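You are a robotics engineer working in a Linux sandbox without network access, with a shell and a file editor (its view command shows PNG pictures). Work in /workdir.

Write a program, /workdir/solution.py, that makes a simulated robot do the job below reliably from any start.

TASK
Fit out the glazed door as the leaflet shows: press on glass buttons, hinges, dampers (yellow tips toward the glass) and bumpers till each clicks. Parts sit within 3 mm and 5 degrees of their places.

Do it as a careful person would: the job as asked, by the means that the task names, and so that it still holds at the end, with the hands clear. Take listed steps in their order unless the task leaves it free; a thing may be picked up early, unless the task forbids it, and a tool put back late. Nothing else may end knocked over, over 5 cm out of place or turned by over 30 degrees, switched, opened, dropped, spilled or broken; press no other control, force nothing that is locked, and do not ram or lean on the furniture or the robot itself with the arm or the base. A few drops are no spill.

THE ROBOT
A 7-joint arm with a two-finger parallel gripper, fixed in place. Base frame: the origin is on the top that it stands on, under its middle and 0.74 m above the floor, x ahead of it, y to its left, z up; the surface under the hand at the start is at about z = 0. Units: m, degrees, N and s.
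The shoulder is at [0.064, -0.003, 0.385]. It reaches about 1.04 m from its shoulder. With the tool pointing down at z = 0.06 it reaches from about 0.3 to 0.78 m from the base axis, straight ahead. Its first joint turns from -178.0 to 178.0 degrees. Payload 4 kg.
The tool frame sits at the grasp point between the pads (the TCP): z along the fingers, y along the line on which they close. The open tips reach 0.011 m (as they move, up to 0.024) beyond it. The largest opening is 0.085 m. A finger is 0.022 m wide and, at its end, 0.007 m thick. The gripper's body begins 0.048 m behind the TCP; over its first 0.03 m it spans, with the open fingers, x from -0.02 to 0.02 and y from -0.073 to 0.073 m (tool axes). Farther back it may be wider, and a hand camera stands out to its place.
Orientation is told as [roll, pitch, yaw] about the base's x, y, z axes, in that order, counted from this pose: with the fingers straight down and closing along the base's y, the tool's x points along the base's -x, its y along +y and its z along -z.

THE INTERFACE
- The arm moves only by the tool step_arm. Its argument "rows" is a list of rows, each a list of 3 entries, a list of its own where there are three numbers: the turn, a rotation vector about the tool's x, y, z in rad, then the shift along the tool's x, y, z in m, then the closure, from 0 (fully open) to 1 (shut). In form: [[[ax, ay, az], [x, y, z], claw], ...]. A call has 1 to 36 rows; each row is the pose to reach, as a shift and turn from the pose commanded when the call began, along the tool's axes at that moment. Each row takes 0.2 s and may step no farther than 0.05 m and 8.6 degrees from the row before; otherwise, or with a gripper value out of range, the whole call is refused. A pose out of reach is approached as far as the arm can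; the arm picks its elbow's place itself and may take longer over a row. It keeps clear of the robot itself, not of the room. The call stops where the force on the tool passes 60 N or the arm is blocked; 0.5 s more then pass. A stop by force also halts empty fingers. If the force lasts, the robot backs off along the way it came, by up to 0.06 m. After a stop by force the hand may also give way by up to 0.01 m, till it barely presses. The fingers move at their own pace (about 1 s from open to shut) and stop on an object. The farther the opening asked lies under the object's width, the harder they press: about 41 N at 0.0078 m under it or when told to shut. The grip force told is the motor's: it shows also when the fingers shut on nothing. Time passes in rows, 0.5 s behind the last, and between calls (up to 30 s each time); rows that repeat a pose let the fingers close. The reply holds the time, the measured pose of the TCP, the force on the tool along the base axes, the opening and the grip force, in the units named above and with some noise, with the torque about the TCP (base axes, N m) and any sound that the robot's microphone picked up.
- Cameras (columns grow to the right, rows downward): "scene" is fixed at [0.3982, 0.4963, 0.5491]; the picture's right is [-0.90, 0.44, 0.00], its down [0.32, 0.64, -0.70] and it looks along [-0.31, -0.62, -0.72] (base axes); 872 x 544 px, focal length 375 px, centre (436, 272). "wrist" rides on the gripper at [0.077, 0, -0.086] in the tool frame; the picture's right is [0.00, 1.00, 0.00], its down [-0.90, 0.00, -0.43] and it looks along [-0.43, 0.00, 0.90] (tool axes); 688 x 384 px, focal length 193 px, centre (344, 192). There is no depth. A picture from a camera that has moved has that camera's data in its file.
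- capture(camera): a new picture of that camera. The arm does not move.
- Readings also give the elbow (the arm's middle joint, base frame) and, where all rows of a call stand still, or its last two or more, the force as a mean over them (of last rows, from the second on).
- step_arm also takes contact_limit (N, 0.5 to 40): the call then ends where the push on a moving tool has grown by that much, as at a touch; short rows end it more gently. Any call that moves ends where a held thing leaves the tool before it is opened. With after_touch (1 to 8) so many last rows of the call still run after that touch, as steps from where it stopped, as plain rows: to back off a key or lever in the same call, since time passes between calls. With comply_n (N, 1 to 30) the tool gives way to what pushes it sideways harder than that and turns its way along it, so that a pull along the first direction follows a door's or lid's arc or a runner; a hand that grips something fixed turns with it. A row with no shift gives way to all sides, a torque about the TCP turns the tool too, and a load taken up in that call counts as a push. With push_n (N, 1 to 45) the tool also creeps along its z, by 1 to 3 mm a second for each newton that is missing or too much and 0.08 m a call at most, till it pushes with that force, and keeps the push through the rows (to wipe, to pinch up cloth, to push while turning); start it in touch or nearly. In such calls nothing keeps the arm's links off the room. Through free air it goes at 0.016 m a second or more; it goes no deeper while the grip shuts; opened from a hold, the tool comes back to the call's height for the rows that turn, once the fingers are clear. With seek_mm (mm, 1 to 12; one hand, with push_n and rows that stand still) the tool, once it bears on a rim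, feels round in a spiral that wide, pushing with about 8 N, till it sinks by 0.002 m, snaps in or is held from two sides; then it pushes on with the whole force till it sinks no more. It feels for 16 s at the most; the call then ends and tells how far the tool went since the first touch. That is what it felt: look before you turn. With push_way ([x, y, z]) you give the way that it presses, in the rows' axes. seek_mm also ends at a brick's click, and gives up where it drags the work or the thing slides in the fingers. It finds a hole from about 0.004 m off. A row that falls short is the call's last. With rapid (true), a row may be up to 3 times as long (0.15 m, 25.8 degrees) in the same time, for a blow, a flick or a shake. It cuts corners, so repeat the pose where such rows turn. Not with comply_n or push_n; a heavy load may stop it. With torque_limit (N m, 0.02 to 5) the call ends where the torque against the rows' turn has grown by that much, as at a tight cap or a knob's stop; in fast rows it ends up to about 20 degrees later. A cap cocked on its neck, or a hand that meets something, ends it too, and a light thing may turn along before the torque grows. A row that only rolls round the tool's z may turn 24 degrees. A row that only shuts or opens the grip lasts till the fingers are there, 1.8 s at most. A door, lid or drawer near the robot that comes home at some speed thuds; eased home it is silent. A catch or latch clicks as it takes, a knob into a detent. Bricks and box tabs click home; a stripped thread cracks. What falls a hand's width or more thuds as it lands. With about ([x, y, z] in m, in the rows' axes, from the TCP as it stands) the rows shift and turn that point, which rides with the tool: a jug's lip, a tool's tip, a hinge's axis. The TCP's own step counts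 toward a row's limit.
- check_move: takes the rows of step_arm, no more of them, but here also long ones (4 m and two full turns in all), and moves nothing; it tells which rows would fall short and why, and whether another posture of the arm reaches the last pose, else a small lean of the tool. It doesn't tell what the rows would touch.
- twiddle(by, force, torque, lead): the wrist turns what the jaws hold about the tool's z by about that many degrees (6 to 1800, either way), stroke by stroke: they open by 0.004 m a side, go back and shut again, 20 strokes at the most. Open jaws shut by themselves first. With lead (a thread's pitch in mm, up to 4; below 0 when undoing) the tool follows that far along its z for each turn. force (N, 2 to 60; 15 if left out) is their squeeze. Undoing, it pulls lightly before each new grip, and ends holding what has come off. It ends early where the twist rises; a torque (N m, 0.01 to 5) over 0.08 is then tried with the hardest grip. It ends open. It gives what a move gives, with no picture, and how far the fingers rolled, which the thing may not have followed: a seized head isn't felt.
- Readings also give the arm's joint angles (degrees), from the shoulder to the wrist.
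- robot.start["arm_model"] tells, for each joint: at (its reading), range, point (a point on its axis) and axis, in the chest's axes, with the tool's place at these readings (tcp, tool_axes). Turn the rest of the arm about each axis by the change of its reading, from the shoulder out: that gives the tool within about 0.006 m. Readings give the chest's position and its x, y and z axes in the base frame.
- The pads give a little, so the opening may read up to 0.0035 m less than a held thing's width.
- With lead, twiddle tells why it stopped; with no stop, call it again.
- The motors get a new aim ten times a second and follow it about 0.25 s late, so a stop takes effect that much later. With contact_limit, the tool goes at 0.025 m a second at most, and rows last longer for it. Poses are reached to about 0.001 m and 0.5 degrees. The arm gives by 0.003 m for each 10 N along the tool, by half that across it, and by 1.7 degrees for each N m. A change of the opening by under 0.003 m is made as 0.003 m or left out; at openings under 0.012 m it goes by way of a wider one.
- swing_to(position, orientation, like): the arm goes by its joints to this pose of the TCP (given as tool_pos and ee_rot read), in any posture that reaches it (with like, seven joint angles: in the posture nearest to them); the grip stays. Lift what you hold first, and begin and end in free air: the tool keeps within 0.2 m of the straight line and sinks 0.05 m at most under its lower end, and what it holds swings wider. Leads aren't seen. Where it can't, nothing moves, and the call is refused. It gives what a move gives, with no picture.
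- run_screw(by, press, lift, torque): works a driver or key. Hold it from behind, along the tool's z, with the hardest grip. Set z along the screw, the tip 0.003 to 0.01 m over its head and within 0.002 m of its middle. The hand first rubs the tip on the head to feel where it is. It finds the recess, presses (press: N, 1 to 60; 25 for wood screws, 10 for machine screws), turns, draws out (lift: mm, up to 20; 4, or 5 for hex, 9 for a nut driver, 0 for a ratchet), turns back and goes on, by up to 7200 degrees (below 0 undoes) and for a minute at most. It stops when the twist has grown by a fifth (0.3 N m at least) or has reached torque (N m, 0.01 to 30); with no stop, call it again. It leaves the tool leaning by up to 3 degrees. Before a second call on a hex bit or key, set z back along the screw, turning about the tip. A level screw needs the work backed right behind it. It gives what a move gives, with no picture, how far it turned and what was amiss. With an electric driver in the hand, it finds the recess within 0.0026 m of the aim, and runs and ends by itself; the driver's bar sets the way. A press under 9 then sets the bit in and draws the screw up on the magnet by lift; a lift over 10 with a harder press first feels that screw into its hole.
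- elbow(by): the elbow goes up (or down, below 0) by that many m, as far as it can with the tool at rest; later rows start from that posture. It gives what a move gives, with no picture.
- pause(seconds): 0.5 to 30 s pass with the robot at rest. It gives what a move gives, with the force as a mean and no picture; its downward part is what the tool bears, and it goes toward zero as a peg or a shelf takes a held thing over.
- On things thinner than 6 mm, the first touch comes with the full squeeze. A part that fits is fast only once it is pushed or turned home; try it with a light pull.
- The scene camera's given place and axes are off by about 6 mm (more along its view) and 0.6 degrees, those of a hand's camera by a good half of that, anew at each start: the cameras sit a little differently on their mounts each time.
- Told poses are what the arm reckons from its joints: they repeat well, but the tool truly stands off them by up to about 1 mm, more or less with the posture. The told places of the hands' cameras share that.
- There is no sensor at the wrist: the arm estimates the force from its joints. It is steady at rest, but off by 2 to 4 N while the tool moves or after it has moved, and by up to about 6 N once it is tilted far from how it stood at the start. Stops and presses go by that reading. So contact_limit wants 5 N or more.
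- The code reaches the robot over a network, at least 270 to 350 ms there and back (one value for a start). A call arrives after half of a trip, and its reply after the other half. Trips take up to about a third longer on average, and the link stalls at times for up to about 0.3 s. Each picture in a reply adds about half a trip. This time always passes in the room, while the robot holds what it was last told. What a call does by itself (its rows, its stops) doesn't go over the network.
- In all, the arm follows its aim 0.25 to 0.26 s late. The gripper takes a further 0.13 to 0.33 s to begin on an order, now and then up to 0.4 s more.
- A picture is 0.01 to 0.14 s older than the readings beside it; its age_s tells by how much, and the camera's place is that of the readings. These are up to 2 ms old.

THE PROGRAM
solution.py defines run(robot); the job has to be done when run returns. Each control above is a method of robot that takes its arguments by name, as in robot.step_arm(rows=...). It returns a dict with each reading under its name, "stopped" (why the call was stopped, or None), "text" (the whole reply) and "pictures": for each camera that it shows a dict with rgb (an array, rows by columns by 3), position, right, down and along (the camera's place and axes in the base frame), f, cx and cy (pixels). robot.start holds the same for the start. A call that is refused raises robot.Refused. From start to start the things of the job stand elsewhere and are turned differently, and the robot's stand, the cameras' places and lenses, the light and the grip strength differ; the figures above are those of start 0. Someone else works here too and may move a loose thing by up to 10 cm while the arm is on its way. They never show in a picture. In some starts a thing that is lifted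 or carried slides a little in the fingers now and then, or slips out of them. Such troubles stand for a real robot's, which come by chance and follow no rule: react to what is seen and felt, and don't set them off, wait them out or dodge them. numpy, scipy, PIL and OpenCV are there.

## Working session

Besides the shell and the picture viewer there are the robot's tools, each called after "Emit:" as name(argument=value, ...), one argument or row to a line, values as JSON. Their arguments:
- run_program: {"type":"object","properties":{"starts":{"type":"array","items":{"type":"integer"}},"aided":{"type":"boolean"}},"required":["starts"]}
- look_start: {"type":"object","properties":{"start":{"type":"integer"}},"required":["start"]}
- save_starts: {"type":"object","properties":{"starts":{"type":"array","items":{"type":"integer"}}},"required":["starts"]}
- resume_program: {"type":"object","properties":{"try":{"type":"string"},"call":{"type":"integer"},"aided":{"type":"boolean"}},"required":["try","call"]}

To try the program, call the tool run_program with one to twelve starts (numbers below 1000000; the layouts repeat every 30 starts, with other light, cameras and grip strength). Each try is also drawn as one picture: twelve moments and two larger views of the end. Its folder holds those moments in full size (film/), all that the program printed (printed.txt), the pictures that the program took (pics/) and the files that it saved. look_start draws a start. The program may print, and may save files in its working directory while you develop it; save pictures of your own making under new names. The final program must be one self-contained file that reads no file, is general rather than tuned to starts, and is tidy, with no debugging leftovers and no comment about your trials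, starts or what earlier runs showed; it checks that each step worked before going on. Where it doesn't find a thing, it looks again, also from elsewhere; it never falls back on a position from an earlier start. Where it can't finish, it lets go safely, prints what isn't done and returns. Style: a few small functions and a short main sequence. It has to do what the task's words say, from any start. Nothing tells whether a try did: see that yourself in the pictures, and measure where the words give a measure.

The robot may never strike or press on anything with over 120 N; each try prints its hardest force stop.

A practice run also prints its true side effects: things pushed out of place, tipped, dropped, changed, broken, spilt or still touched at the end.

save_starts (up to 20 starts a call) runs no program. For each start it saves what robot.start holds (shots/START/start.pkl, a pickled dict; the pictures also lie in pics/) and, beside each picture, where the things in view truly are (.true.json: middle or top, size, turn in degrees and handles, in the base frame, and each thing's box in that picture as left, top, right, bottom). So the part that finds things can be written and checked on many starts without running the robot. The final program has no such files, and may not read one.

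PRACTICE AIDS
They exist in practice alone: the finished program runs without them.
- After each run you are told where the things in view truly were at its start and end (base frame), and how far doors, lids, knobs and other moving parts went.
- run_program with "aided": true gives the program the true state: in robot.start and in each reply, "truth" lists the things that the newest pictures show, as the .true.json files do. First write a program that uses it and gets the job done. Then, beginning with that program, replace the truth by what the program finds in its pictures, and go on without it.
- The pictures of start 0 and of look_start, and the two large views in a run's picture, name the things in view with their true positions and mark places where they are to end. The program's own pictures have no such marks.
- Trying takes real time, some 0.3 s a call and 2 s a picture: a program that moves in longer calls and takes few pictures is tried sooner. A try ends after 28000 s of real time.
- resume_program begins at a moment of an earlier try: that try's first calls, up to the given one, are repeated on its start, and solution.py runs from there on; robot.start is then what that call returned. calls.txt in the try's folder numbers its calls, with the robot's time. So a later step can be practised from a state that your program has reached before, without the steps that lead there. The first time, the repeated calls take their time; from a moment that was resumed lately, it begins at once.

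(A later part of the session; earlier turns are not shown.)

```bash
cd /workdir && ls && wc -l src/*.py && cat src/a_geom.py src/b_arm.py
```

```text
__pycache__
b.sh
ba.py
build.sh
cal1.npy
cal17.npy
collect.py
crop.py
debug.py
dev.py
e1.py
evalfit.py
exp.py
fits.pkl
lib0.py
m.py
m2.py
mont.py
o1.txt
o2.txt
pics
plantest.py
probe.py
runs
shapeopt.py
shots
show.py
solution.py
src
start0
t.py
t2.py
v
vis0.py
  107 src/a_geom.py
  222 src/b_arm.py
  160 src/c_view.py
  323 src/d_parts.py
  161 src/e_look.py
  306 src/f_job.py
 1279 total
"""Fits out a glazed door: glass buttons, cup hinges, dampers and bumpers, in the leaflet's order.

Lengths are in metres, poses are 4 x 4 matrices, and the hand's pose is that of its fingertips.
"""
from collections import namedtuple
from copy import copy
from functools import partial
from itertools import product

import cv2
import numpy as np
from scipy import ndimage
from scipy.optimize import least_squares
from scipy.spatial import ConvexHull
from scipy.spatial.transform import Rotation

MM = 0.001
UP = np.array([0.0, 0.0, 1.0])


class Trouble(Exception):
    """A step that did not work out."""


class Dropped(Trouble):
    """A part that has left the fingers."""


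# ---------------------------------------------------------------- geometry

def shift(*xyz):
    xyz = np.stack(np.broadcast_arrays(*xyz), -1) if len(xyz) == 3 else np.asarray(xyz[0], float)
    pose = np.tile(np.eye(4), xyz.shape[:-1] + (1, 1))
    pose[..., :3, 3] = xyz
    return pose


def spin(vector):
    vector = np.asarray(vector, float)
    pose = shift(np.zeros_like(vector))
    pose[..., :3, :3] = Rotation.from_rotvec(vector.reshape(-1, 3)).as_matrix().reshape(vector.shape + (3,))
    return pose


def turn(axis, degrees):
    return spin(np.radians(degrees)[..., None] * np.eye(3)["xyz".index(axis)])


def nudge(step):
    """The pose of a shift and a rotation vector, six numbers in all."""
    return shift(step[..., :3]) @ spin(step[..., 3:])


def inverse(pose):
    return np.linalg.inv(pose)


def origin(pose):
    return pose[..., :3, 3]


def carry(pose, points):
    return points @ np.swapaxes(pose[..., :3, :3], -1, -2) + pose[..., None, :3, 3]


def unit(vector):
    return vector / np.maximum(np.linalg.norm(vector, axis=-1, keepdims=True), 1e-12)


def distance(a, b):
    return np.linalg.norm(np.subtract(a, b), axis=-1)


def angle(a, b):
    return np.degrees(np.arccos(np.clip((unit(a) * unit(b)).sum(-1), -1, 1)))


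def bearing(points):
    return np.degrees(np.arctan2(points[..., 1], points[..., 0]))


def grid(*axes):
    return [a.ravel() for a in np.meshgrid(*axes, indexing="ij")]


def combine(first, second):
    return (first.reshape(-1, 1, 4, 4) @ second.reshape(1, -1, 4, 4)).reshape(-1, 4, 4)


def box(x, y, z, frame=np.eye(4)):
    """A solid block from its spans in millimetres, as its middle's pose and its half sizes."""
    spans = np.array([x, y, z]) * MM
    return frame @ shift(spans.mean(1)), np.abs(spans[:, 1] - spans[:, 0]) / 2


def clearance(centres, radii, boxes):
    """The least gap between each set of balls and the boxes; below zero where they overlap."""
    least = np.full(centres.shape[:-2], np.inf)
    for pose, half in boxes:
        out = np.abs((centres - origin(pose)) @ pose[:3, :3]) - half
        gap = np.linalg.norm(np.maximum(out, 0), axis=-1) + np.minimum(out.max(-1), 0) - radii
        least = np.minimum(least, gap.min(-1, initial=np.inf))
    return least


def grown(boxes, margin):
    return [(pose, half + margin) for pose, half in boxes]

# ---------------------------------------------------------------- the arm

TCP_TO_TIP = 0.025
WRIST_TO_TIP = 0.3345
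OPEN = 0.085
NOTHING = np.zeros((0, 3))
DOWN = np.diag([-1.0, 1.0, -1.0, 1.0])
PLATE = box((-102, 123), (-131, 217), (70, 103))
FOOT = [box((-85, 85), (-36, 36), (0, 70), shift(0.06, 0, 0) @ turn("z", a)) for a in (0, 45, 90, 135)]
POST = [box((-28, 28), (-12, 12), (100, 880), shift(-0.056, 0.17, 0) @ turn("z", a)) for a in (0, 45, 90, 135)]
COLUMN = box((10, 110), (-50, 50), (100, 430))
HEAD = box((-85, 38), (105, 235), (785, 890))
STAND = [PLATE, HEAD] + FOOT + POST
Way = namedtuple("Way", "cost poses joints")


def hand_balls(opening):
    """Balls that wrap the fingers, the gripper's body and its fittings, with a margin on all but the pads."""
    half = opening / 2 / MM
    back = max(0.0, opening / MM - 30) ** 2 / 230
    balls = [(x, side * (half + y), -z - back, 1) for side in (-1, 1) for x in (-10, 0, 10)
             for y in (1, 6.5) for z in (1, 9, 18, 28, 38)]
    balls += [(x, side * y, z, r) for side in (-1, 1) for x in (-8, 8) for y, z, r in
              ((half + 11, -48 - back, 12), (half + 20, -64, 14), (0.25 * half + 48, -86, 15), (22, -92, 16), (45, -108, 15))]
    balls += [(0, 0, z, 44) for z in (-145, -175, -205, -235, -265)] + [(0, 0, -300, 56), (0, 0, -335, 60)]
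    balls += [(81, 0, -130, 27), (55, 0, -140, 18)] + [(62, y, -181, 25) for y in (-30, 0, 30)]
    balls += [(-45, y, z, 18) for y in (-12, 12) for z in (-122, -143)]
    balls = np.array(balls) * MM
    return balls[:, :3], balls[:, 3]


class Arm:
    """Kinematics, clearance checks and the robot's moves."""

    def __init__(self, robot):
        self.robot, self.closure, self.clicks, self.load = robot, 0.0, 0, NOTHING
        model, chest = robot.start["arm_model"], np.array(robot.start["chest position"])
        self.axes, self.pivots = unit(np.array(model["axis"])), np.array(model["point"]) + chest
        self.tool = shift(np.array(model["tcp"]) + chest)
        self.tool[:3, :3] = Rotation.from_matrix(np.array(model["tool_axes"]).T).as_matrix()
        links = self.links(-np.array(model["at"]))
        self.tool = links[6] @ self.tool @ shift(0, 0, TCP_TO_TIP)
        self.pivots = carry(links, self.pivots[:, None])[:, 0]
        self.axes = (links[:, :3, :3] @ self.axes[..., None])[..., 0]
        self.wrist, self.limits = origin(self.tool @ shift(0, 0, -WRIST_TO_TIP)), np.array(model["range"])
        self.note(robot.start)

    def note(self, reply):
        self.reply, self.joints = reply, np.array(reply["joint angles"])
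        turned = spin(Rotation.from_euler("xyz", reply["ee_rot"], degrees=True).as_rotvec())
        self.pose = shift(reply["tool_pos"]) @ turned @ DOWN @ shift(0, 0, TCP_TO_TIP)
        self.width = reply["grip_width"]
        self.clicks += any(word in str(reply.get("heard")) for word in ("snap", "click"))
        if len(self.load) and self.width < 0.005:
            self.load = NOTHING
            raise Dropped("the part has left the fingers")

    def links(self, joints):
        pose, poses = np.eye(4), []
        for k in range(joints.shape[-1]):
            step = spin(np.radians(joints[..., k, None]) * self.axes[k])
            step[..., :3, 3] = self.pivots[k] - step[..., :3, :3] @ self.pivots[k]
            pose = pose @ step
            poses.append(pose)
        return np.stack(poses, -3)

    def hands(self, joints):
        return self.links(joints)[..., 6, :, :] @ self.tool

    def reach(self, joints, point, target):
        """Bends the shoulder and the elbow till the point, which rides on the forearm, is at the target."""
        joints, moving = joints.copy(), [0, 1, 3]
        for _ in range(9):
            links = self.links(joints[..., :4])[..., moving, :, :]
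            place = carry(links[..., 2, :, :], point[..., None, :])
            axes = (links[..., :3, :3] @ self.axes[moving, :, None])[..., 0]
            rates, miss = np.cross(axes, place - carry(links, self.pivots[moving, None])[..., 0, :]), target - place[..., 0, :]
            step = np.linalg.solve(rates @ np.swapaxes(rates, -1, -2) + 1e-4 * np.eye(3), rates @ miss[..., None])
            joints[..., moving] += np.clip(np.degrees(step[..., 0]), -25, 25)
        return joints, np.linalg.norm(miss, axis=-1)

    def solve(self, poses, swivel, flipped):
        """Joint angles for each pose with the given elbow swivel and wrist side, and their room to the limits."""
        wrist = origin(poses @ shift(0, 0, -WRIST_TO_TIP))
        joints = np.zeros(wrist.shape[:-1] + (4,)) + (0, 35, 0, 100)
        joints[..., 2] = swivel
        joints[..., 0] = bearing(wrist - self.pivots[1]) + 0.6 * joints[..., 2]
        joints, miss = self.reach(joints, self.wrist, wrist)
        rest = (inverse(self.links(joints)[..., 3, :, :]) @ poses @ inverse(self.tool))[..., :3, :3]
        side = np.where(flipped, -1, 1) * np.ones(rest.shape[:-2])
        sense = np.sign(self.axes[[4, 5, 6], [2, 1, 2]])
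        side = side * sense[1]
        hand = np.stack([np.arctan2(side * rest[..., 1, 2], side * rest[..., 0, 2]),
                         side * np.arccos(np.clip(rest[..., 2, 2], -1, 1)),
                         np.arctan2(side * rest[..., 2, 1], -side * rest[..., 2, 0])], -1)
        joints = np.concatenate([joints, np.degrees(hand) * sense], -1)
        room = np.minimum(joints - self.limits[:, 0], self.limits[:, 1] - joints) - (8, 4, 8, 2, 15, 6, 12)
        return joints, np.where(miss < 2 * MM, room.min(-1), -90)

    def arm_gap(self, joints, boxes):
        points = np.array([self.pivots[1], self.pivots[3], self.wrist])
        points = carry(self.links(joints[..., :4])[..., [0, 2, 3], :, :], points[:, None])[..., 0, :]
        along = np.linspace(0.2, 1, 7)[:, None]
        centres = [points[..., k:k + 1, :] * (1 - along) + points[..., k + 1:k + 2, :] * along for k in (0, 1)]
        return clearance(np.concatenate(centres, -2), 0.065, boxes + STAND)

    def hand_gap(self, poses, opening, boxes):
        centres, radii = hand_balls(opening)
        return clearance(carry(poses, centres), radii, boxes + STAND + [COLUMN])

    def postures(self, paths, boxes):
        """For each path of hand poses: the best joint angles to begin it with, and their cost (inf if none do)."""
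        swivel, flipped = grid([-60, -30, 0, 30, 60], [False, True])
        poses = np.repeat(paths[:, None], len(swivel), 1)
        joints, room = self.solve(poses, swivel[:, None], flipped[:, None])
        jumps = np.abs(np.diff(joints, axis=2)).max((2, 3), initial=0)
        first = joints[:, :, 0]
        cost = (np.abs(swivel) / 60 + np.abs(first[..., 4]) / 90 + np.abs(first - self.joints).max(-1) / 200
                + np.clip(1 - np.abs(joints[..., 5]).min(-1) / 20, 0, 1) + np.clip(1 - room.min(-1) / 8, 0, 1))
        good = (room.min(-1) > 0) & (jumps < 70)
        good[good] = self.arm_gap(joints[good], boxes).min(-1) > 0
        cost[~good] = np.inf
        best = cost.argmin(1)
        return first[np.arange(len(paths)), best], cost.min(1)

    def choose(self, paths, costs, opening, boxes):
        """The cheapest of the paths that the hand and the arm can follow, as a Way."""
        order, best = np.argsort(costs)[:np.isfinite(costs).sum()], Way(np.inf, None, None)
        for chunk in np.array_split(order, max(1, len(order) // 100)):
            if not len(chunk) or costs[chunk[0]] >= best.cost:
                break
            chunk = chunk[self.hand_gap(paths[chunk], opening, boxes).min(-1) > 0]
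            if len(chunk):
                joints, effort = self.postures(paths[chunk], boxes)
                k = np.argmin(costs[chunk] + effort)
                best = min(best, Way(costs[chunk[k]] + effort[k], paths[chunk[k]], joints[k]), key=lambda way: way.cost)
        return best

    def detours(self, goal):
        """Rows of joint angles that lead to the goal: straight first, then with the fingertips on arcs ever higher up."""
        ends = np.array([self.joints, goal])
        tips, span = origin(self.hands(ends)), np.abs(goal - self.joints).max()
        yield np.linspace(*ends, 2 + int(span / 70))
        parts = np.linspace(0.05, 0.95, 2 + int(max(span / 50, distance(*tips) / 0.25)))[:, None]
        joints = ends[0] + parts * (ends[1] - ends[0])
        points = origin(inverse(self.links(joints)[:, 3]) @ self.hands(joints))
        polar = np.c_[bearing(tips), distance(tips[:, :2], 0), tips[:, 2]]
        heading, radius, level = (polar[0] + parts * (polar[1] - polar[0])).T
        for height, pull in product((0.08, 0.11, 0.14, 0.18, 0.24, 0.32, 0.42), (0, 1)):
            out = radius + pull * (0.46 - radius) * np.sin(np.pi * parts[:, 0]) ** 0.5
            targets = origin(turn("z", heading) @ shift(out, 0, np.maximum(level, height)))
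            yield np.vstack([ends[0], np.clip(self.reach(joints, points, targets)[0], *(self.limits + (3, -3)).T), goal])

    def route(self, goal, boxes):
        """Joint angles to pass on the way to the goal, keeping clear of the boxes; a load is carried low."""
        margin, found = 0.02 if len(self.load) else 0.04, []
        for corners in self.detours(goal):
            steps = np.concatenate([np.linspace(a, b, 3 + int(np.abs(b - a).max() / 3)) for a, b in zip(corners, corners[1:])])
            poses = self.hands(steps)
            tips = origin(poses)
            gap = np.min([self.hand_gap(poses, self.width, boxes), 3 * self.arm_gap(steps, boxes),
                          clearance(carry(poses, self.load), 0, boxes + STAND)], 0)
            wanted = np.minimum(gap[0] + 0.3 * distance(tips, tips[0]), gap[-1] + 0.3 * distance(tips, tips[-1]))
            lack = max(0, (np.minimum(margin, wanted - 0.004) - gap).max())
            rise = max(0, tips[:, 2].max() - tips[[0, -1], 2].max() - 0.02) if len(self.load) else 0
            if gap.min() > min(gap[0], 0) - 0.004:
                found.append((10 * lack + rise, corners))
            if found and found[-1][0] == 0:
                break
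        if not found:
            raise Trouble("no clear route")
        return min(found, key=lambda entry: entry[0])[1][1:]

    def swing(self, joints, pose=None, splits=3):
        """Swings to these joint angles; a swing that is refused is made in two halves."""
        pose = self.hands(joints) if pose is None else pose
        tcp = pose @ shift(0, 0, -TCP_TO_TIP)
        angles = Rotation.from_matrix((tcp @ DOWN)[:3, :3]).as_euler("xyz", degrees=True)
        try:
            self.note(self.robot.swing_to(position=origin(tcp).tolist(), orientation=angles.tolist(), like=joints.tolist()))
        except self.robot.Refused as refusal:
            if not splits:
                raise Trouble(f"a swing was refused: {refusal}") from None
            self.swing((self.joints + joints) / 2, None, splits - 1)
            self.swing(joints, pose, splits - 1)
        if distance(origin(self.pose), origin(pose)) > 0.01:
            raise Trouble("a swing fell short")

    def travel(self, way, boxes):
        """Swings to the first pose of the way."""
        if way.poses is None:
            raise Trouble("no clear way for the arm")
        for joints in self.route(way.joints, boxes)[:-1]:
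            self.swing(joints)
        self.swing(way.joints, way.poses[0])

    def move(self, pose, pace=0.03, rest=1, **options):
        """Moves the fingertips along a straight line; tells whether they got there."""
        to_tcp = shift(0, 0, -TCP_TO_TIP)
        step = inverse(self.pose) @ pose
        twist = Rotation.from_matrix(step[:3, :3]).as_rotvec()
        count = int(min(30, 1 + max(np.linalg.norm(origin(step)) / pace, np.degrees(np.linalg.norm(twist)) / 6)))
        rows = []
        for part in [*np.linspace(0, 1, count + 1)[1:], *[1.0] * rest]:
            tcp = inverse(to_tcp) @ nudge(np.r_[origin(step), twist] * part) @ to_tcp
            rows.append([(twist * part).tolist(), origin(tcp).tolist(), self.closure])
        self.note(self.robot.step_arm(rows=rows, **options))
        return not self.reply["stopped"] and distance(origin(self.pose), origin(pose)) < 0.003

    def settle(self, pose):
        for _ in range(3):
            if distance(origin(self.pose), origin(pose)) > 0.3 * MM:
                self.move(pose)

    def stay(self, rows=1, **options):
        self.note(self.robot.step_arm(rows=[[[0, 0, 0], [0, 0, 0], self.closure]] * rows, **options))

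    def grip(self, opening):
        self.closure = float(np.clip(1 - opening / OPEN, 0, 1))
        self.stay()
```

```bash
cd /workdir && cat src/c_view.py src/d_parts.py
```

```text
# ---------------------------------------------------------------- pictures

class View:
    """One picture with its camera; mount is the correction of the camera's told pose."""

    def __init__(self, picture, mount=np.zeros(6), hand=None, opening=OPEN):
        self.rgb, self.focal, self.hand = picture["rgb"], picture["f"], hand
        self.centre = np.array([picture["cx"], picture["cy"]]) - 0.5
        self.told = shift(picture["position"])
        self.told[:3, :3] = Rotation.from_matrix(np.array([picture[k] for k in ("right", "down", "along")]).T).as_matrix()
        self.pose = self.told @ nudge(mount)
        self.tone = np.log(cv2.GaussianBlur(self.rgb.astype(np.float32), (0, 0), 0.6) + 6)
        self.free = np.ones(self.rgb.shape[:2], np.float32)
        if hand is not None:
            self.cover_hand(opening / 2 / MM)
        self.linear, self.blurs = np.dstack([cv2.GaussianBlur(self.rgb.astype(np.float32), (0, 0), 0.5), self.free]), {}

    def blurred(self, span):
        """The tones, blurred for edges of that width, with the mask of what the hand leaves free."""
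        if span not in self.blurs:
            self.blurs[span] = np.dstack([cv2.GaussianBlur(self.tone, (0, 0), 0.45 * span), self.free])
        return self.blurs[span]

    def cover_hand(self, half):
        back = max(0.0, 2 * half - 30) ** 2 / 230
        hulls = [list(product((-21, 21), (-42, 42), (-100, -76)))]
        for side in (-1, 1):
            hulls.append(list(product((-11.5, 11.5), (side * (half - 0.5), side * (half + 9)), (0.5 - back, -40 - back))))
            knuckle = list(product((-15, 15), (side * (half + 1), side * (half + 20)), (-36 - back,)))
            hulls.append(knuckle + list(product((-21, 21), (side * 6, side * 76), (-96,))))
            hulls.append(knuckle + list(product((-16, 16), (side * (half + 38),), (-52 - back, -96))))
        for hull in hulls:
            self.paint(hull, 0)
        if half < 14:
            self.paint(list(product((-11, 11), (-half + 0.5, half - 0.5), (5, -34))), 1)

    def paint(self, corners, value):
        pixels = self.project(carry(self.hand, np.array(corners) * MM)).astype(np.float32)
        cv2.fillConvexPoly(self.free, np.round(cv2.convexHull(pixels)).astype(np.int32), value)

    def project(self, points, pose=None):
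        pose = self.pose if pose is None else pose
        local = (points - origin(pose)) @ pose[:3, :3]
        return local[..., :2] / np.maximum(local[..., 2:], 0.01) * self.focal + self.centre

    def ray(self, pixels):
        slope = (np.asarray(pixels, float) - self.centre) / self.focal
        return unit(slope @ self.pose[:3, :2].T + self.pose[:3, 2])

    def ground(self, pixels, height):
        ray = self.ray(pixels)
        return origin(self.pose) + ray * (height - self.pose[2, 3]) / np.minimum(ray[..., 2:], -0.01)

    def flat(self, image, frame, size, cell):
        """The image as seen square on to the frame's x-y plane: rows follow y, columns x."""
        x, y = (np.arange(-round(s / cell / 2), round(s / cell / 2) + 1) * cell for s in size)
        points = carry(frame, np.stack([*np.meshgrid(x, y), np.zeros((len(y), len(x)))], -1))
        return sample(image, self.project(points))


def sample(image, pixels):
    """Bilinear values of the image at the pixels; zero outside."""
    places = np.clip(pixels, -9, 9999).astype(np.float32).reshape(-1, 2)
    count = len(places)
    places = np.pad(places, ((0, 1024 - count % 1024), (0, 0))).reshape(-1, 1024, 2)
    values = cv2.remap(image, places, None, cv2.INTER_LINEAR)
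    return values.reshape((-1,) + image.shape[2:])[:count].reshape(pixels.shape[:-1] + image.shape[2:])


def ramp(value, low, high):
    return np.clip((value - low) / (high - low), 0, 1)


# ---------------------------------------------------------------- the door

DOOR_TOP = 0.034
BUTTON_HOLES = [(x, y) for x in (0.14, -0.14) for y in (0.045, -0.045)]
CUP_HOLES = [(0.115, -0.1175), (-0.115, -0.1175)]
BUMPER_HOLES = [(0.17, 0.12), (-0.17, 0.12)]
SMALL_HOLES = ([(x, y, 0.005) for x, y in BUTTON_HOLES] + [(x, y, 0.008) for x, y in BUMPER_HOLES]
               + [(x + side, y + 0.0095, 0.008) for x, y in CUP_HOLES for side in (-0.0225, 0.0225)])


def door_boxes(door):
    """The bench, the door in its jig, and the strip behind it where the leaflet and the wall are."""
    bench = door @ shift(0, 0, -DOOR_TOP)
    spans = [((-1500, 1500), (-1000, 1000), (-100, 0)), ((-212, 212), (-212, 162), (0, 15)),
             ((-190, 190), (-140, 140), (0, 34.5)), ((-208, 208), (-32, 32), (0, 30)), ((-42, 42), (-160, 160), (0, 30)),
             ((94, 136), (-196, -170), (0, 38.5)), ((-136, -94), (-196, -170), (0, 38.5)),
             ((-1500, 1500), (390, 600), (0, 2000)), ((-800, -560), (255, 400), (0, 200)), ((540, 800), (230, 400), (0, 80))]
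    leaflet = box((-290, 290), (-100, 0), (0, 320), bench @ shift(0, 0.185, 0) @ turn("x", -27.0) @ turn("z", 180.0))
    return [box(*span, bench) for span in spans] + [leaflet]


def spot_door(views):
    """A rough pose of the door's top: its frame is greener than the jig, and the label on its hinge side is blue."""
    cell, centre = 0.005, shift(0.35, 0, DOOR_TOP)
    seen, hues = 0, 0
    for view in views:
        r, g, b = cv2.split(view.tone)
        layers = view.flat(cv2.merge([view.free * (view.tone.max(-1) > 3.7), g - r, b - r]), centre, (1.2, 1.6), cell)
        weight, hue = layers[..., :1], layers[..., 1:]
        around = cv2.blur(weight * hue, (15, 15)) / (cv2.blur(weight, (15, 15))[..., None] + 1e-3)
        seen, hues = seen + weight, hues + weight * np.tanh((hue - around) / (0.08, 0.5))
    green, blue = cv2.split((hues / np.maximum(seen, 1)).astype(np.float32))
    points = np.stack([*np.meshgrid(*[np.arange(-54, 55) * cell] * 2), np.zeros((109, 109))], -1)
    best = (-1, None)
    for yaw in np.arange(0, 360, 1.5):
        x, y, _ = np.moveaxis(carry(turn("z", -yaw), points), -1, 0)
        beyond = np.maximum(np.abs(x) - 0.19, np.abs(y) - 0.14)
        rim = -np.clip(beyond / cell, -1, 1) * (np.abs(beyond) < 0.02) / 1800
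        label = ((np.abs(x) < 0.025) & (np.abs(y + 0.112) < 0.015)) / 200
        score = cv2.filter2D(green, -1, rim.astype(np.float32)) + cv2.filter2D(blue, -1, label.astype(np.float32))
        row, column = np.unravel_index(score.argmax(), score.shape)
        place = shift((column - score.shape[1] // 2) * cell, (row - score.shape[0] // 2) * cell, 0)
        best = max(best, (score.max(), centre @ place @ turn("z", yaw)), key=lambda entry: entry[0])
    return best[1]


def spot_hole(view, frame, diameter, radius):
    """The pixel of the middle of a dark hole that lies within the radius of the frame's origin, or None."""
    cell, size = 0.25 * MM, 2 * radius + 2 * diameter
    green, free = (view.flat(layer, frame, (size, size), cell) for layer in (view.rgb[..., 1].astype(np.float32), view.free))
    paint = np.percentile(green, 70)
    labels, count = ndimage.label(green < 0.62 * paint)
    for k in range(1, count + 1):
        blob = labels == k
        around = ndimage.binary_dilation(blob, iterations=6)
        if not 0.55 < blob.sum() * cell ** 2 / (np.pi / 4 * diameter ** 2) < 1.3 or free[around].min() < 1:
            continue
        rim = np.median(green[around & ~ndimage.binary_dilation(blob, iterations=4)])
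        if rim < 0.75 * paint:
            continue
        weight = ramp(green, 0.85 * rim, 0.45 * paint)
        y, x = (np.array(ndimage.center_of_mass(weight * around)) - len(green) // 2) * cell
        if np.hypot(x, y) < radius:
            return view.project(origin(frame @ shift(x, y, 0)))
    return None


def gauge_door(views, door, radius):
    """The door's pose and the camera's mount that best explain where the small holes appear."""
    sights = [(view, np.array([x, y, 0]), spot_hole(view, door @ shift(x, y, 0), diameter, radius))
              for view in views for x, y, diameter in SMALL_HOLES]
    sights = [sight for sight in sights if sight[2] is not None]
    if len(sights) < 12:
        raise Trouble("too few of the door's holes were seen")
    spread = np.array([0.004] * 3 + [0.007] * 3 + [0.02, 0.02, 0.002, 0.1])

    def moved(x):
        return door @ nudge(np.r_[x[6:9], 0, 0, x[9]])

    def misses(x):
        pose, mount = moved(x), nudge(x[:6])
        return np.concatenate([view.project(carry(pose, hole[None])[0], view.told @ mount) - pixel
                               for view, hole, pixel in sights] + [0.3 * x / spread])

    fit = least_squares(misses, np.zeros(10), x_scale=spread, loss="soft_l1", f_scale=0.5)
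    return moved(fit.x), fit.x[:6]


# ---------------------------------------------------------------- the parts' shapes

WHITE, RED, YELLOW, GREY, STEEL, DARK, WOOD = np.array([
    (-0.5, 0, 2.5), (8, -8, 0), (1, 1, -2), (-5, 0, 5), (-2, -1, 3.5), (-2, -2, 1), (3, 3, -4.5)], np.float32)
FREE, LYING, FLAT = (0.01, 0.01, 0.01, 0.3, 0.3, 0.3), (0.01, 0.01, 2e-4, 0.005, 0.005, 0.3), (0.01, 0.01, 1e-5, 1e-5, 1e-5, 0.3)


def slab(x, y, z):
    return np.array(list(product(x, y, z)), float)


def lathe(*profile):
    """The corners of a round solid about z, from pairs of radius and height."""
    around = np.radians(np.arange(0, 360, 15))
    return np.array([(r * np.cos(a), r * np.sin(a), z) for r, z in profile for a in around])


class Shape:
    """The edges of a few convex solids, each given by its corners in millimetres and by the way
    in which its colour differs from what is around it."""

    def __init__(self, *solids, spacing=3):
        edges, self.planes = [], []
        for index, (corners, paint) in enumerate(solids):
            hull = ConvexHull(corners * MM)
            self.planes.append(np.unique(hull.equations.round(6), axis=0))
            for face, k in product(range(hull.nsimplex), range(3)):
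                normals = hull.equations[[face, hull.neighbors[face, k]], :3]
                a, b = hull.points[np.delete(hull.simplices[face], k)]
                if face < hull.neighbors[face, k] and angle(*normals) > 1:
                    count = int(np.ceil(distance(a, b) / (spacing * MM)))
                    edges += [(a + (b - a) * (n + 0.5) / count, (b - a) / count, normals, paint, index) for n in range(count)]
        self.points, self.runs, self.normals, self.paints, self.owners = map(np.array, zip(*edges))
        self.sharp = angle(self.normals[:, 0], self.normals[:, 1]) > 48
        self.corners = np.concatenate([corners for corners, _ in solids]) * MM
        self.sunk = -1
        self.blocks = [box(*zip(corners.min(0), corners.max(0))) for corners, _ in solids]
        self.middle = (self.corners.min(0) + self.corners.max(0)) / 2

    def seated(self):
        """The shape without what lies below its seat."""
        shape = copy(self)
        shape.sunk = -0.1 * MM
        return shape

    def boxes(self, pose):
        return [(pose @ place, half) for place, half in self.blocks]

    def outline(self, view, pose):
        """The visible edges: their places, outward directions in the picture, weights, and expected steps in tone."""
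        rays = origin(inverse(pose) @ view.pose) - self.points
        facing = (self.normals * rays[:, None]).sum(-1) > 0
        shown = np.flatnonzero(((facing[:, 0] != facing[:, 1]) | facing[:, 0] & self.sharp) & (self.points[:, 2] > self.sunk))
        points, rays, paints = self.points[shown], unit(rays[shown]), self.paints[shown]
        keep, alone = np.ones((2, len(shown)), bool)
        for index, planes in enumerate(self.planes):
            rate = rays @ planes[:, :3].T + 1e-9
            reach = -(points @ planes[:, :3].T + planes[:, 3] - 2e-5) / rate
            near, far = np.where(rate < 0, reach, -9).max(1), np.where(rate > 0, reach, 9).min(1)
            meets = (near < far) & (self.owners[shown] != index)
            keep &= ~(meets & (far > 0.3 * MM))
            alone &= ~(meets & (paints == self.paints[self.owners == index][0]).all(1))
        shown, alone = shown[keep], alone[keep]
        points, normals, facing = self.points[shown], self.normals[shown], facing[shown]
        crease = facing.all(1, keepdims=True)
        across = normals[:, 1] + np.where(crease, -1, 1) * normals[:, 0]
        pixels = view.project(carry(pose, np.array([points, points + self.runs[shown], points + across * MM])))
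        along = pixels[1] - pixels[0]
        outward = unit(along[:, ::-1] * (1, -1))
        outward *= np.sign((outward * (pixels[2] - pixels[0])).sum(1, keepdims=True))
        light = np.clip(normals @ pose[2, :3], 0, 1) * facing
        shading = light[:, :1] - light[:, 1:]
        weights = np.linalg.norm(along, axis=1) * (0.3 + np.abs(shading[:, 0]))
        return carry(pose, points), outward, weights, np.where(crease, 1.5 * shading, self.paints[shown] * alone[:, None])


def contrast(inside, outside, paints):
    """How much each step in tone looks like the expected edge: from below zero to one."""
    step = inside - outside
    size = np.sqrt((step * step).sum(-1))
    return 0.5 * size / (size + 0.25) + 0.5 * np.tanh((step * paints).sum(-1))


def evidence(views, shape, pose, offsets, span):
    """How well the shape's edges fit the pictures, for each offset of the pose; span is the edges' blur in pixels."""
    total, weight = 0, 1e-6
    for view in views:
        points, outward, weights, paints = shape.outline(view, pose)
        every = slice(None, None, 1 + len(points) // 60 if len(offsets) > 1 else 1)
        pixels, outward = view.project(points[every] + offsets[:, None]), outward[every] * span
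        tone = view.blurred(span)
        inside, outside = sample(tone, pixels - outward), sample(tone, pixels + outward)
        seen = weights[every] / weights[every].sum() * (np.minimum(inside[..., 3], outside[..., 3]) > 0.95)
        total = total + (seen * contrast(inside[..., :3], outside[..., :3], paints[every])).sum(-1)
        weight = weight + np.maximum(seen.sum(-1), 0.6)
    return total / weight


def refine(views, shape, pose, spread=FREE, axes=np.eye(4), reaches=(5, 4, 3, 2, 2, 1.5, 1.5)):
    """Moves the pose till its edges lie on those in the pictures. The spread tells how freely it may
    shift along and turn about the given axes."""
    moves, gone = np.diag(spread), np.zeros(6)
    for reach in reaches:
        pivot = pose @ shift(shape.middle)
        pivot[:3, :3] = axes[:3, :3]
        trials = pivot @ nudge(moves * 1e-3) @ inverse(pivot)
        steps = np.arange(-reach, reach + 0.1, 0.25)
        rates, misses, trust = [], [], []
        for view in views:
            points, outward, weights, paints = shape.outline(view, pose)
            pixels = view.project(points)
            line = pixels + np.r_[steps, steps[-1] + 0.25 * np.arange(1, 7)][:, None, None] * outward - 0.75 * outward
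            values = sample(view.linear, line)
            level = values[..., :3].mean(0) + 6
            change = (values[:-6, :, :3] - values[6:, :, :3]) / level
            strength = np.linalg.norm(change, axis=-1) + 0.5 * (change * paints).sum(-1)
            strength = np.maximum(strength, 0) * (np.minimum(values[:-6, :, 3], values[6:, :, 3]) > 0.95)
            best = (strength * np.exp(-(steps[:, None] / reach) ** 2)).argmax(0)
            peak = strength ** 4 * (np.abs(steps[:, None] - steps[best]) < 0.8) + 1e-12
            strength = strength[best, np.arange(len(best))]
            misses.append(steps @ peak / peak.sum(0))
            rates.append(((view.project(carry(trials, points)) - pixels) * outward).sum(-1).T * 1e3)
            trust.append(weights * strength ** 2 / (strength ** 2 + 0.02) * 0.5)
        rates, misses, trust = (np.concatenate(each) for each in (rates, misses, trust))
        step = np.zeros(6)
        for _ in range(4):
            weighted = rates.T * trust / (1 + ((misses - rates @ step) / (0.35 * reach)) ** 2)
            step = np.linalg.solve(weighted @ rates + np.eye(6), weighted @ misses - gone)
        gone = gone + step
        pose = pivot @ nudge(step @ moves) @ inverse(pivot) @ pose
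    return pose


def rests(*pairs):
    """The ways in which a part can lie, from pairs of pitch and roll; upright comes first."""
    return np.array([turn("x", pitch) @ turn("y", roll) for pitch, roll in pairs])


def pinch(width, along, height, axes=np.eye(4)):
    """A way to hold a part: the width across the axes' x, and the patch between these spans of y and z."""
    return Pinch(width * MM, carry(axes, np.stack(grid([0], np.linspace(*along, 3), np.linspace(*height, 9)), -1) * MM), axes)


Pinch = namedtuple("Pinch", "width patch axes")
Kind = namedtuple("Kind", "name shape round rests mark trust pinches depth slack press glides")
Part = namedtuple("Part", "kind pose score")

WING = [(31, 5), (31, 14), (28, 17), (10, 18.5), (16, -3)]
BUTTON = Kind(
    "glass button", Shape((lathe((13, 0), (13, 8), (10, 10)), WHITE), (lathe((2.5, -10), (2.5, 0)), WHITE)),
    round=True, rests=rests((0, 0), (44, 0), (90, 0), (180, 0)), mark=(WHITE, 0.012, (0, 0, 8)), trust=0.68,
    pinches=[pinch(26, (0, 0), (0, 8))], depth=0.010, slack=0.005, press=(0, (0, 0, 10)), glides=[0])
BUMPER = Kind(
    "bumper", Shape((lathe((7, 0), (7, 6), (4.5, 9)), RED), (lathe((3.1, -9), (3.9, -8), (3.9, 0)), RED), spacing=1.5),
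    round=True, rests=rests((0, 0), (71, 0), (90, 0), (180, 0)), mark=(RED, 0.007, (0, 0, 1)), trust=0.5,
    pinches=[pinch(14, (0, 0), (0, 6))], depth=0.009, slack=0.006, press=(0, (0, 0, 9)), glides=[0])
DAMPER = Kind(
    "damper", Shape((slab((-10.5, 10.5), (-19, 19), (0, 12)), GREY),
                    *[(slab((side * 8.5, side * 10.5), (-17, 17), (-7, 0)), GREY) for side in (-1, 1)],
                    (carry(turn("x", -90), lathe((4.7, 19), (4.7, 29.6))) + (0, 0, 8), YELLOW)),
    round=False, rests=rests((0, 0), (18, 0), (-18, 0), (0, 90), (0, -90), (90, 0), (0, 180)),
    mark=(YELLOW, 0.005, (0, 25, 8)), trust=0.52,
    pinches=[pinch(22, (-7, 7), (0, 12)), pinch(49, (-4, 4), (4, 12), shift(0, 0.0053, 0) @ turn("z", 90))],
    depth=0.007, slack=0, press=(0, (0, 0, 13)), glides=[0, 0.003, -0.003, 0.006, -0.006])
HINGE = Kind(
    "hinge", Shape((lathe((17.4, -12), (17.4, 1)), STEEL), (slab((-8, 8), (-80.5, -24.5), (4, 18)), STEEL),
                   (slab((-3.5, 3.5), (-59.3, -36.3), (18, 18.05)), DARK),
                   *[(np.array([(side * x, y, z) for x, y in WING for z in (0, 1.5)]), STEEL) for side in (-1, 1)]),
    round=False, rests=rests((13, 0), (0, 0), (25, 0)), mark=(STEEL, 0.016, (0, 4, 0)), trust=0.42,
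    pinches=[pinch(16, (-43, -29), (4, 18))], depth=0.012, slack=0, press=(0.038, (0, 6, 1.5)), glides=[0])
SEATS = ([(BUTTON, shift(x, y, 0)) for x, y in BUTTON_HOLES] + [(HINGE, shift(x, y, 0)) for x, y in CUP_HOLES]
         + [(DAMPER, shift(x, y - 0.0518, 0.018)) for x, y in CUP_HOLES] + [(BUMPER, shift(x, y, 0)) for x, y in BUMPER_HOLES])
PEG_BLOCK = Shape((slab((-55, 55), (-80, 80), (0, 18)), WOOD), spacing=8)
HINGE_BOARD = Shape((slab((-75, 75), (-110, 110), (0, 8)), WOOD), (slab((-70, 70), (-85, -65), (8, 24)), RED), spacing=8)


# ---------------------------------------------------------------- finding things

def floor_height(points, boxes):
    """The height of the highest low box under each point."""
    height = np.full(points.shape[:-1], -0.01)
    for pose, half in boxes:
        top = pose[2, 3] + half[2]
        if top < 0.045:
            over = (np.abs((points - origin(pose)) @ pose[:3, :2]) < half[:2]).all(-1)
            height = np.where(over, np.maximum(height, top), height)
    return height


def views_of(views, point, count):
    """The views that show the point best."""
    around = point + np.array([(0.02, 0, 0), (-0.02, 0, 0), (0, 0.02, 0), (0, -0.02, 0), (0, 0, 0)])
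    rank = [(1 - sample(view.free, view.project(around)).mean() + distance(origin(view.pose), point), k)
            for k, view in enumerate(views) if sample(view.free, view.project(point)) > 0.5]
    return [views[k] for _, k in sorted(rank)[:count]]


def seeds(view, kind, boxes):
    """Places in the view that stand out from their surroundings in the colour and size of the kind's mark."""
    paint, radius, _ = kind.mark
    cell, level = radius / 3, shift(*view.ground(view.centre, 0.015))
    layers = view.flat(np.dstack([view.tone @ paint, view.free]), level, (0.7, 0.7), cell)
    blurred, seen = cv2.split(cv2.GaussianBlur(layers, (0, 0), 1.3))
    ring = [np.roll(np.where(seen > 0.98, blurred, np.nan), np.round([7 * np.cos(a), 7 * np.sin(a)]).astype(int), (0, 1))
            for a in np.radians(np.arange(0, 360, 30))]
    ring = np.sort(np.nan_to_num(ring, nan=-9), 0)
    strength = (blurred - ring[-3 if kind is not HINGE else -5]) * (seen > 0.98) * (ring[3] > -9)
    rows, columns = np.nonzero((strength > 0.25) & (strength == ndimage.maximum_filter(strength, 7)))
    pixels = view.project(carry(level, (np.c_[columns, rows, 0 * rows] - (len(seen) // 2, len(seen) // 2, 0)) * cell))
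    places = view.ground(pixels, 0.012 + floor_height(view.ground(pixels, 0.025), boxes)[:, None])
    return [(value, place) for value, place in zip(strength[rows, columns], places)
            if distance(place, origin(view.pose)) < 0.42]


def starting_poses(views, shape, guesses, offsets, span, count):
    """The guesses that fit the views best, each moved by its best offset."""
    scores = np.array([evidence(views, shape, guess, offsets, span) for guess in guesses])
    return [shift(offsets[scores[k].argmax()]) @ guesses[k] for k in np.argsort(-scores.max(1))[:count]]


def match(views, shape, pose):
    return evidence(views, shape, pose, np.zeros((1, 3)), 1.2)[0]


def tip_shown(views, pose):
    """How plainly a damper in this pose is yellower at its tip than on its body, from zero to one."""
    points = carry(pose, np.array([(0, 25, 8), (0, 0, 6)]) * MM)
    steps = [-np.diff(sample(view.tone, view.project(points)) @ YELLOW)[0] for view in views]
    return ramp(np.sort(steps)[-2:].mean(), 0.5, 1.4)


def face_shown(views, pose):
    """How well the upper face of a button in this pose is as it should be: plain, or with the peg on it."""
    upright = pose[2, 2] > 0
    points = carry(pose, np.stack(grid(*[np.linspace(-4, 4, 7)] * 2, 10 if upright else -2), -1) * MM)
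    tones = [sample(view.tone, view.project(points))[:, 1].reshape(7, 7) for view in views]
    rough = np.median([np.hypot(*np.gradient(tone)).max() for tone in tones])
    return 1 if abs(pose[2, 2]) < 0.9 else ramp(rough, 0.08, 0.03) if upright else ramp(rough, 0.03, 0.08)


def rate(views, kind, pose, boxes):
    """How well a part in this pose explains the views, less what speaks against it; an upright peg may be in a hole."""
    corners = kind.shape.corners
    solid = corners[corners[:, 2] >= 0] if kind.round and pose[2, 2] > 0.97 and pose[2, 3] > 0.012 else corners
    sunk = max(0, -clearance(carry(pose, solid), 0, boxes) - 0.0025)
    shown = tip_shown(views, pose) if kind is DAMPER else face_shown(views, pose) if kind is BUTTON else 1
    return match(views, kind.shape, pose) * (0.5 + 0.5 * shown) - 40 * sunk


def fit_part(views, kind, place, boxes, hint=None):
    """The part of that kind whose mark is near the place. With a hint of its pose the views are close ones,
    which may show it in a pose that is not a rest."""
    shape, yaws = kind.shape, turn("z", np.arange(0, 360, 30 if kind.round else 15))
    turned = [rest[None] if kind.round and abs(rest[2, 2]) > 0.99 else yaws @ rest for rest in kind.rests]
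    reach, count = (0.022, 9) if kind is HINGE else (0.007, 5)
    floors = floor_height(place + np.stack(grid(*[(-0.015, 0, 0.015)] * 2, [0]), -1), boxes)
    heights = np.unique(np.r_[floors, max(floors.max() - kind.depth * kind.round, floors.min())].round(3))
    offsets, starts = np.stack(grid(*[np.linspace(-reach, reach, count)] * 2, heights), -1), []
    for guesses in turned:
        guesses = shift(place) @ guesses @ shift(-np.array(kind.mark[2]) * MM)
        guesses[:, 2, 3] -= carry(guesses, shape.corners)[..., 2].min(1)
        starts += starting_poses(views, shape, guesses, offsets, *(2, 1) if hint is None else (3, 2))
    poses = [refine(views, shape, pose, LYING) for pose in starts]
    parts = sorted((Part(kind, pose, rate(views, kind, pose, boxes)) for pose in poses), key=lambda part: -part.score)
    if hint is not None:
        poses = [refine(views, shape, pose) for pose in [hint] + [part.pose for part in parts[:5]]]
        parts += [Part(kind, pose, rate(views, kind, pose, boxes) - 0.04) for pose in poses]
    return max(parts, key=lambda part: part.score)


def sure(part):
    return part.score > part.kind.trust


def middle(part):
    return origin(part.pose @ shift(part.kind.shape.middle))


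def mark(part):
    return origin(part.pose @ shift(np.array(part.kind.mark[2]) * MM))


def settled(part):
    """The part, stood quite straight where it is nearly so."""
    if part.kind is HINGE or abs(part.pose[2, 2]) < np.cos(np.radians(9)):
        return part
    straighten = spin(np.cross(part.pose[:3, 2], UP * np.sign(part.pose[2, 2])))
    pivot = shift(origin(part.pose @ shift(part.kind.pinches[0].patch.mean(0))))
    return part._replace(pose=pivot @ straighten @ inverse(pivot) @ part.pose)


def touches(part, points, margin):
    return clearance(np.reshape(points, (-1, 3)), margin, part.kind.shape.boxes(part.pose)) < 0


def overlaps(part, others):
    return any(touches(other, [mark(part), middle(part)], 0.002) for other in others)


def find_parts(views, kind, wanted, boxes, known, allowed):
    """The likely parts of that kind in the views, the surest first, leaving out those that are known."""
    tried, parts = [], []
    for _, place in sorted((seed for view in views for seed in seeds(view, kind, boxes)), key=lambda seed: -seed[0]):
        found = [part for part in parts if sure(part)]
        if len(tried) >= 25 or len(found) >= wanted + 2 * (kind is BUMPER):
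            break
        showing = views_of(views, place, 2)
        if (showing and allowed(place) and not any(touches(part, place, 0.005) for part in found + known)
                and all(distance(place[:2], other[:2]) > kind.mark[1] + 0.004 for other in tried)):
            tried.append(place)
            parts.append(fit_part(showing, kind, place, boxes))
    parts = sorted((part for part in parts if part.score > 0.7 * kind.trust), key=lambda part: -part.score)
    return [part for k, part in enumerate(parts) if not overlaps(part, parts[:k] + known)]


def find_board(views, shape, near):
    """The pose of a board that lies near the given pose."""
    offsets = np.stack(grid(*[np.arange(-0.11, 0.111, 0.0055)] * 2, [0]), -1)
    views = [view for view in views if distance(origin(view.pose)[:2], origin(near)[:2]) < 0.3]
    starts = starting_poses(views, shape, near @ turn("z", np.arange(-32, 33, 4)), offsets, 4, 4)
    return max((refine(views, shape, pose, FLAT) for pose in starts), key=lambda pose: match(views, shape, pose))
```

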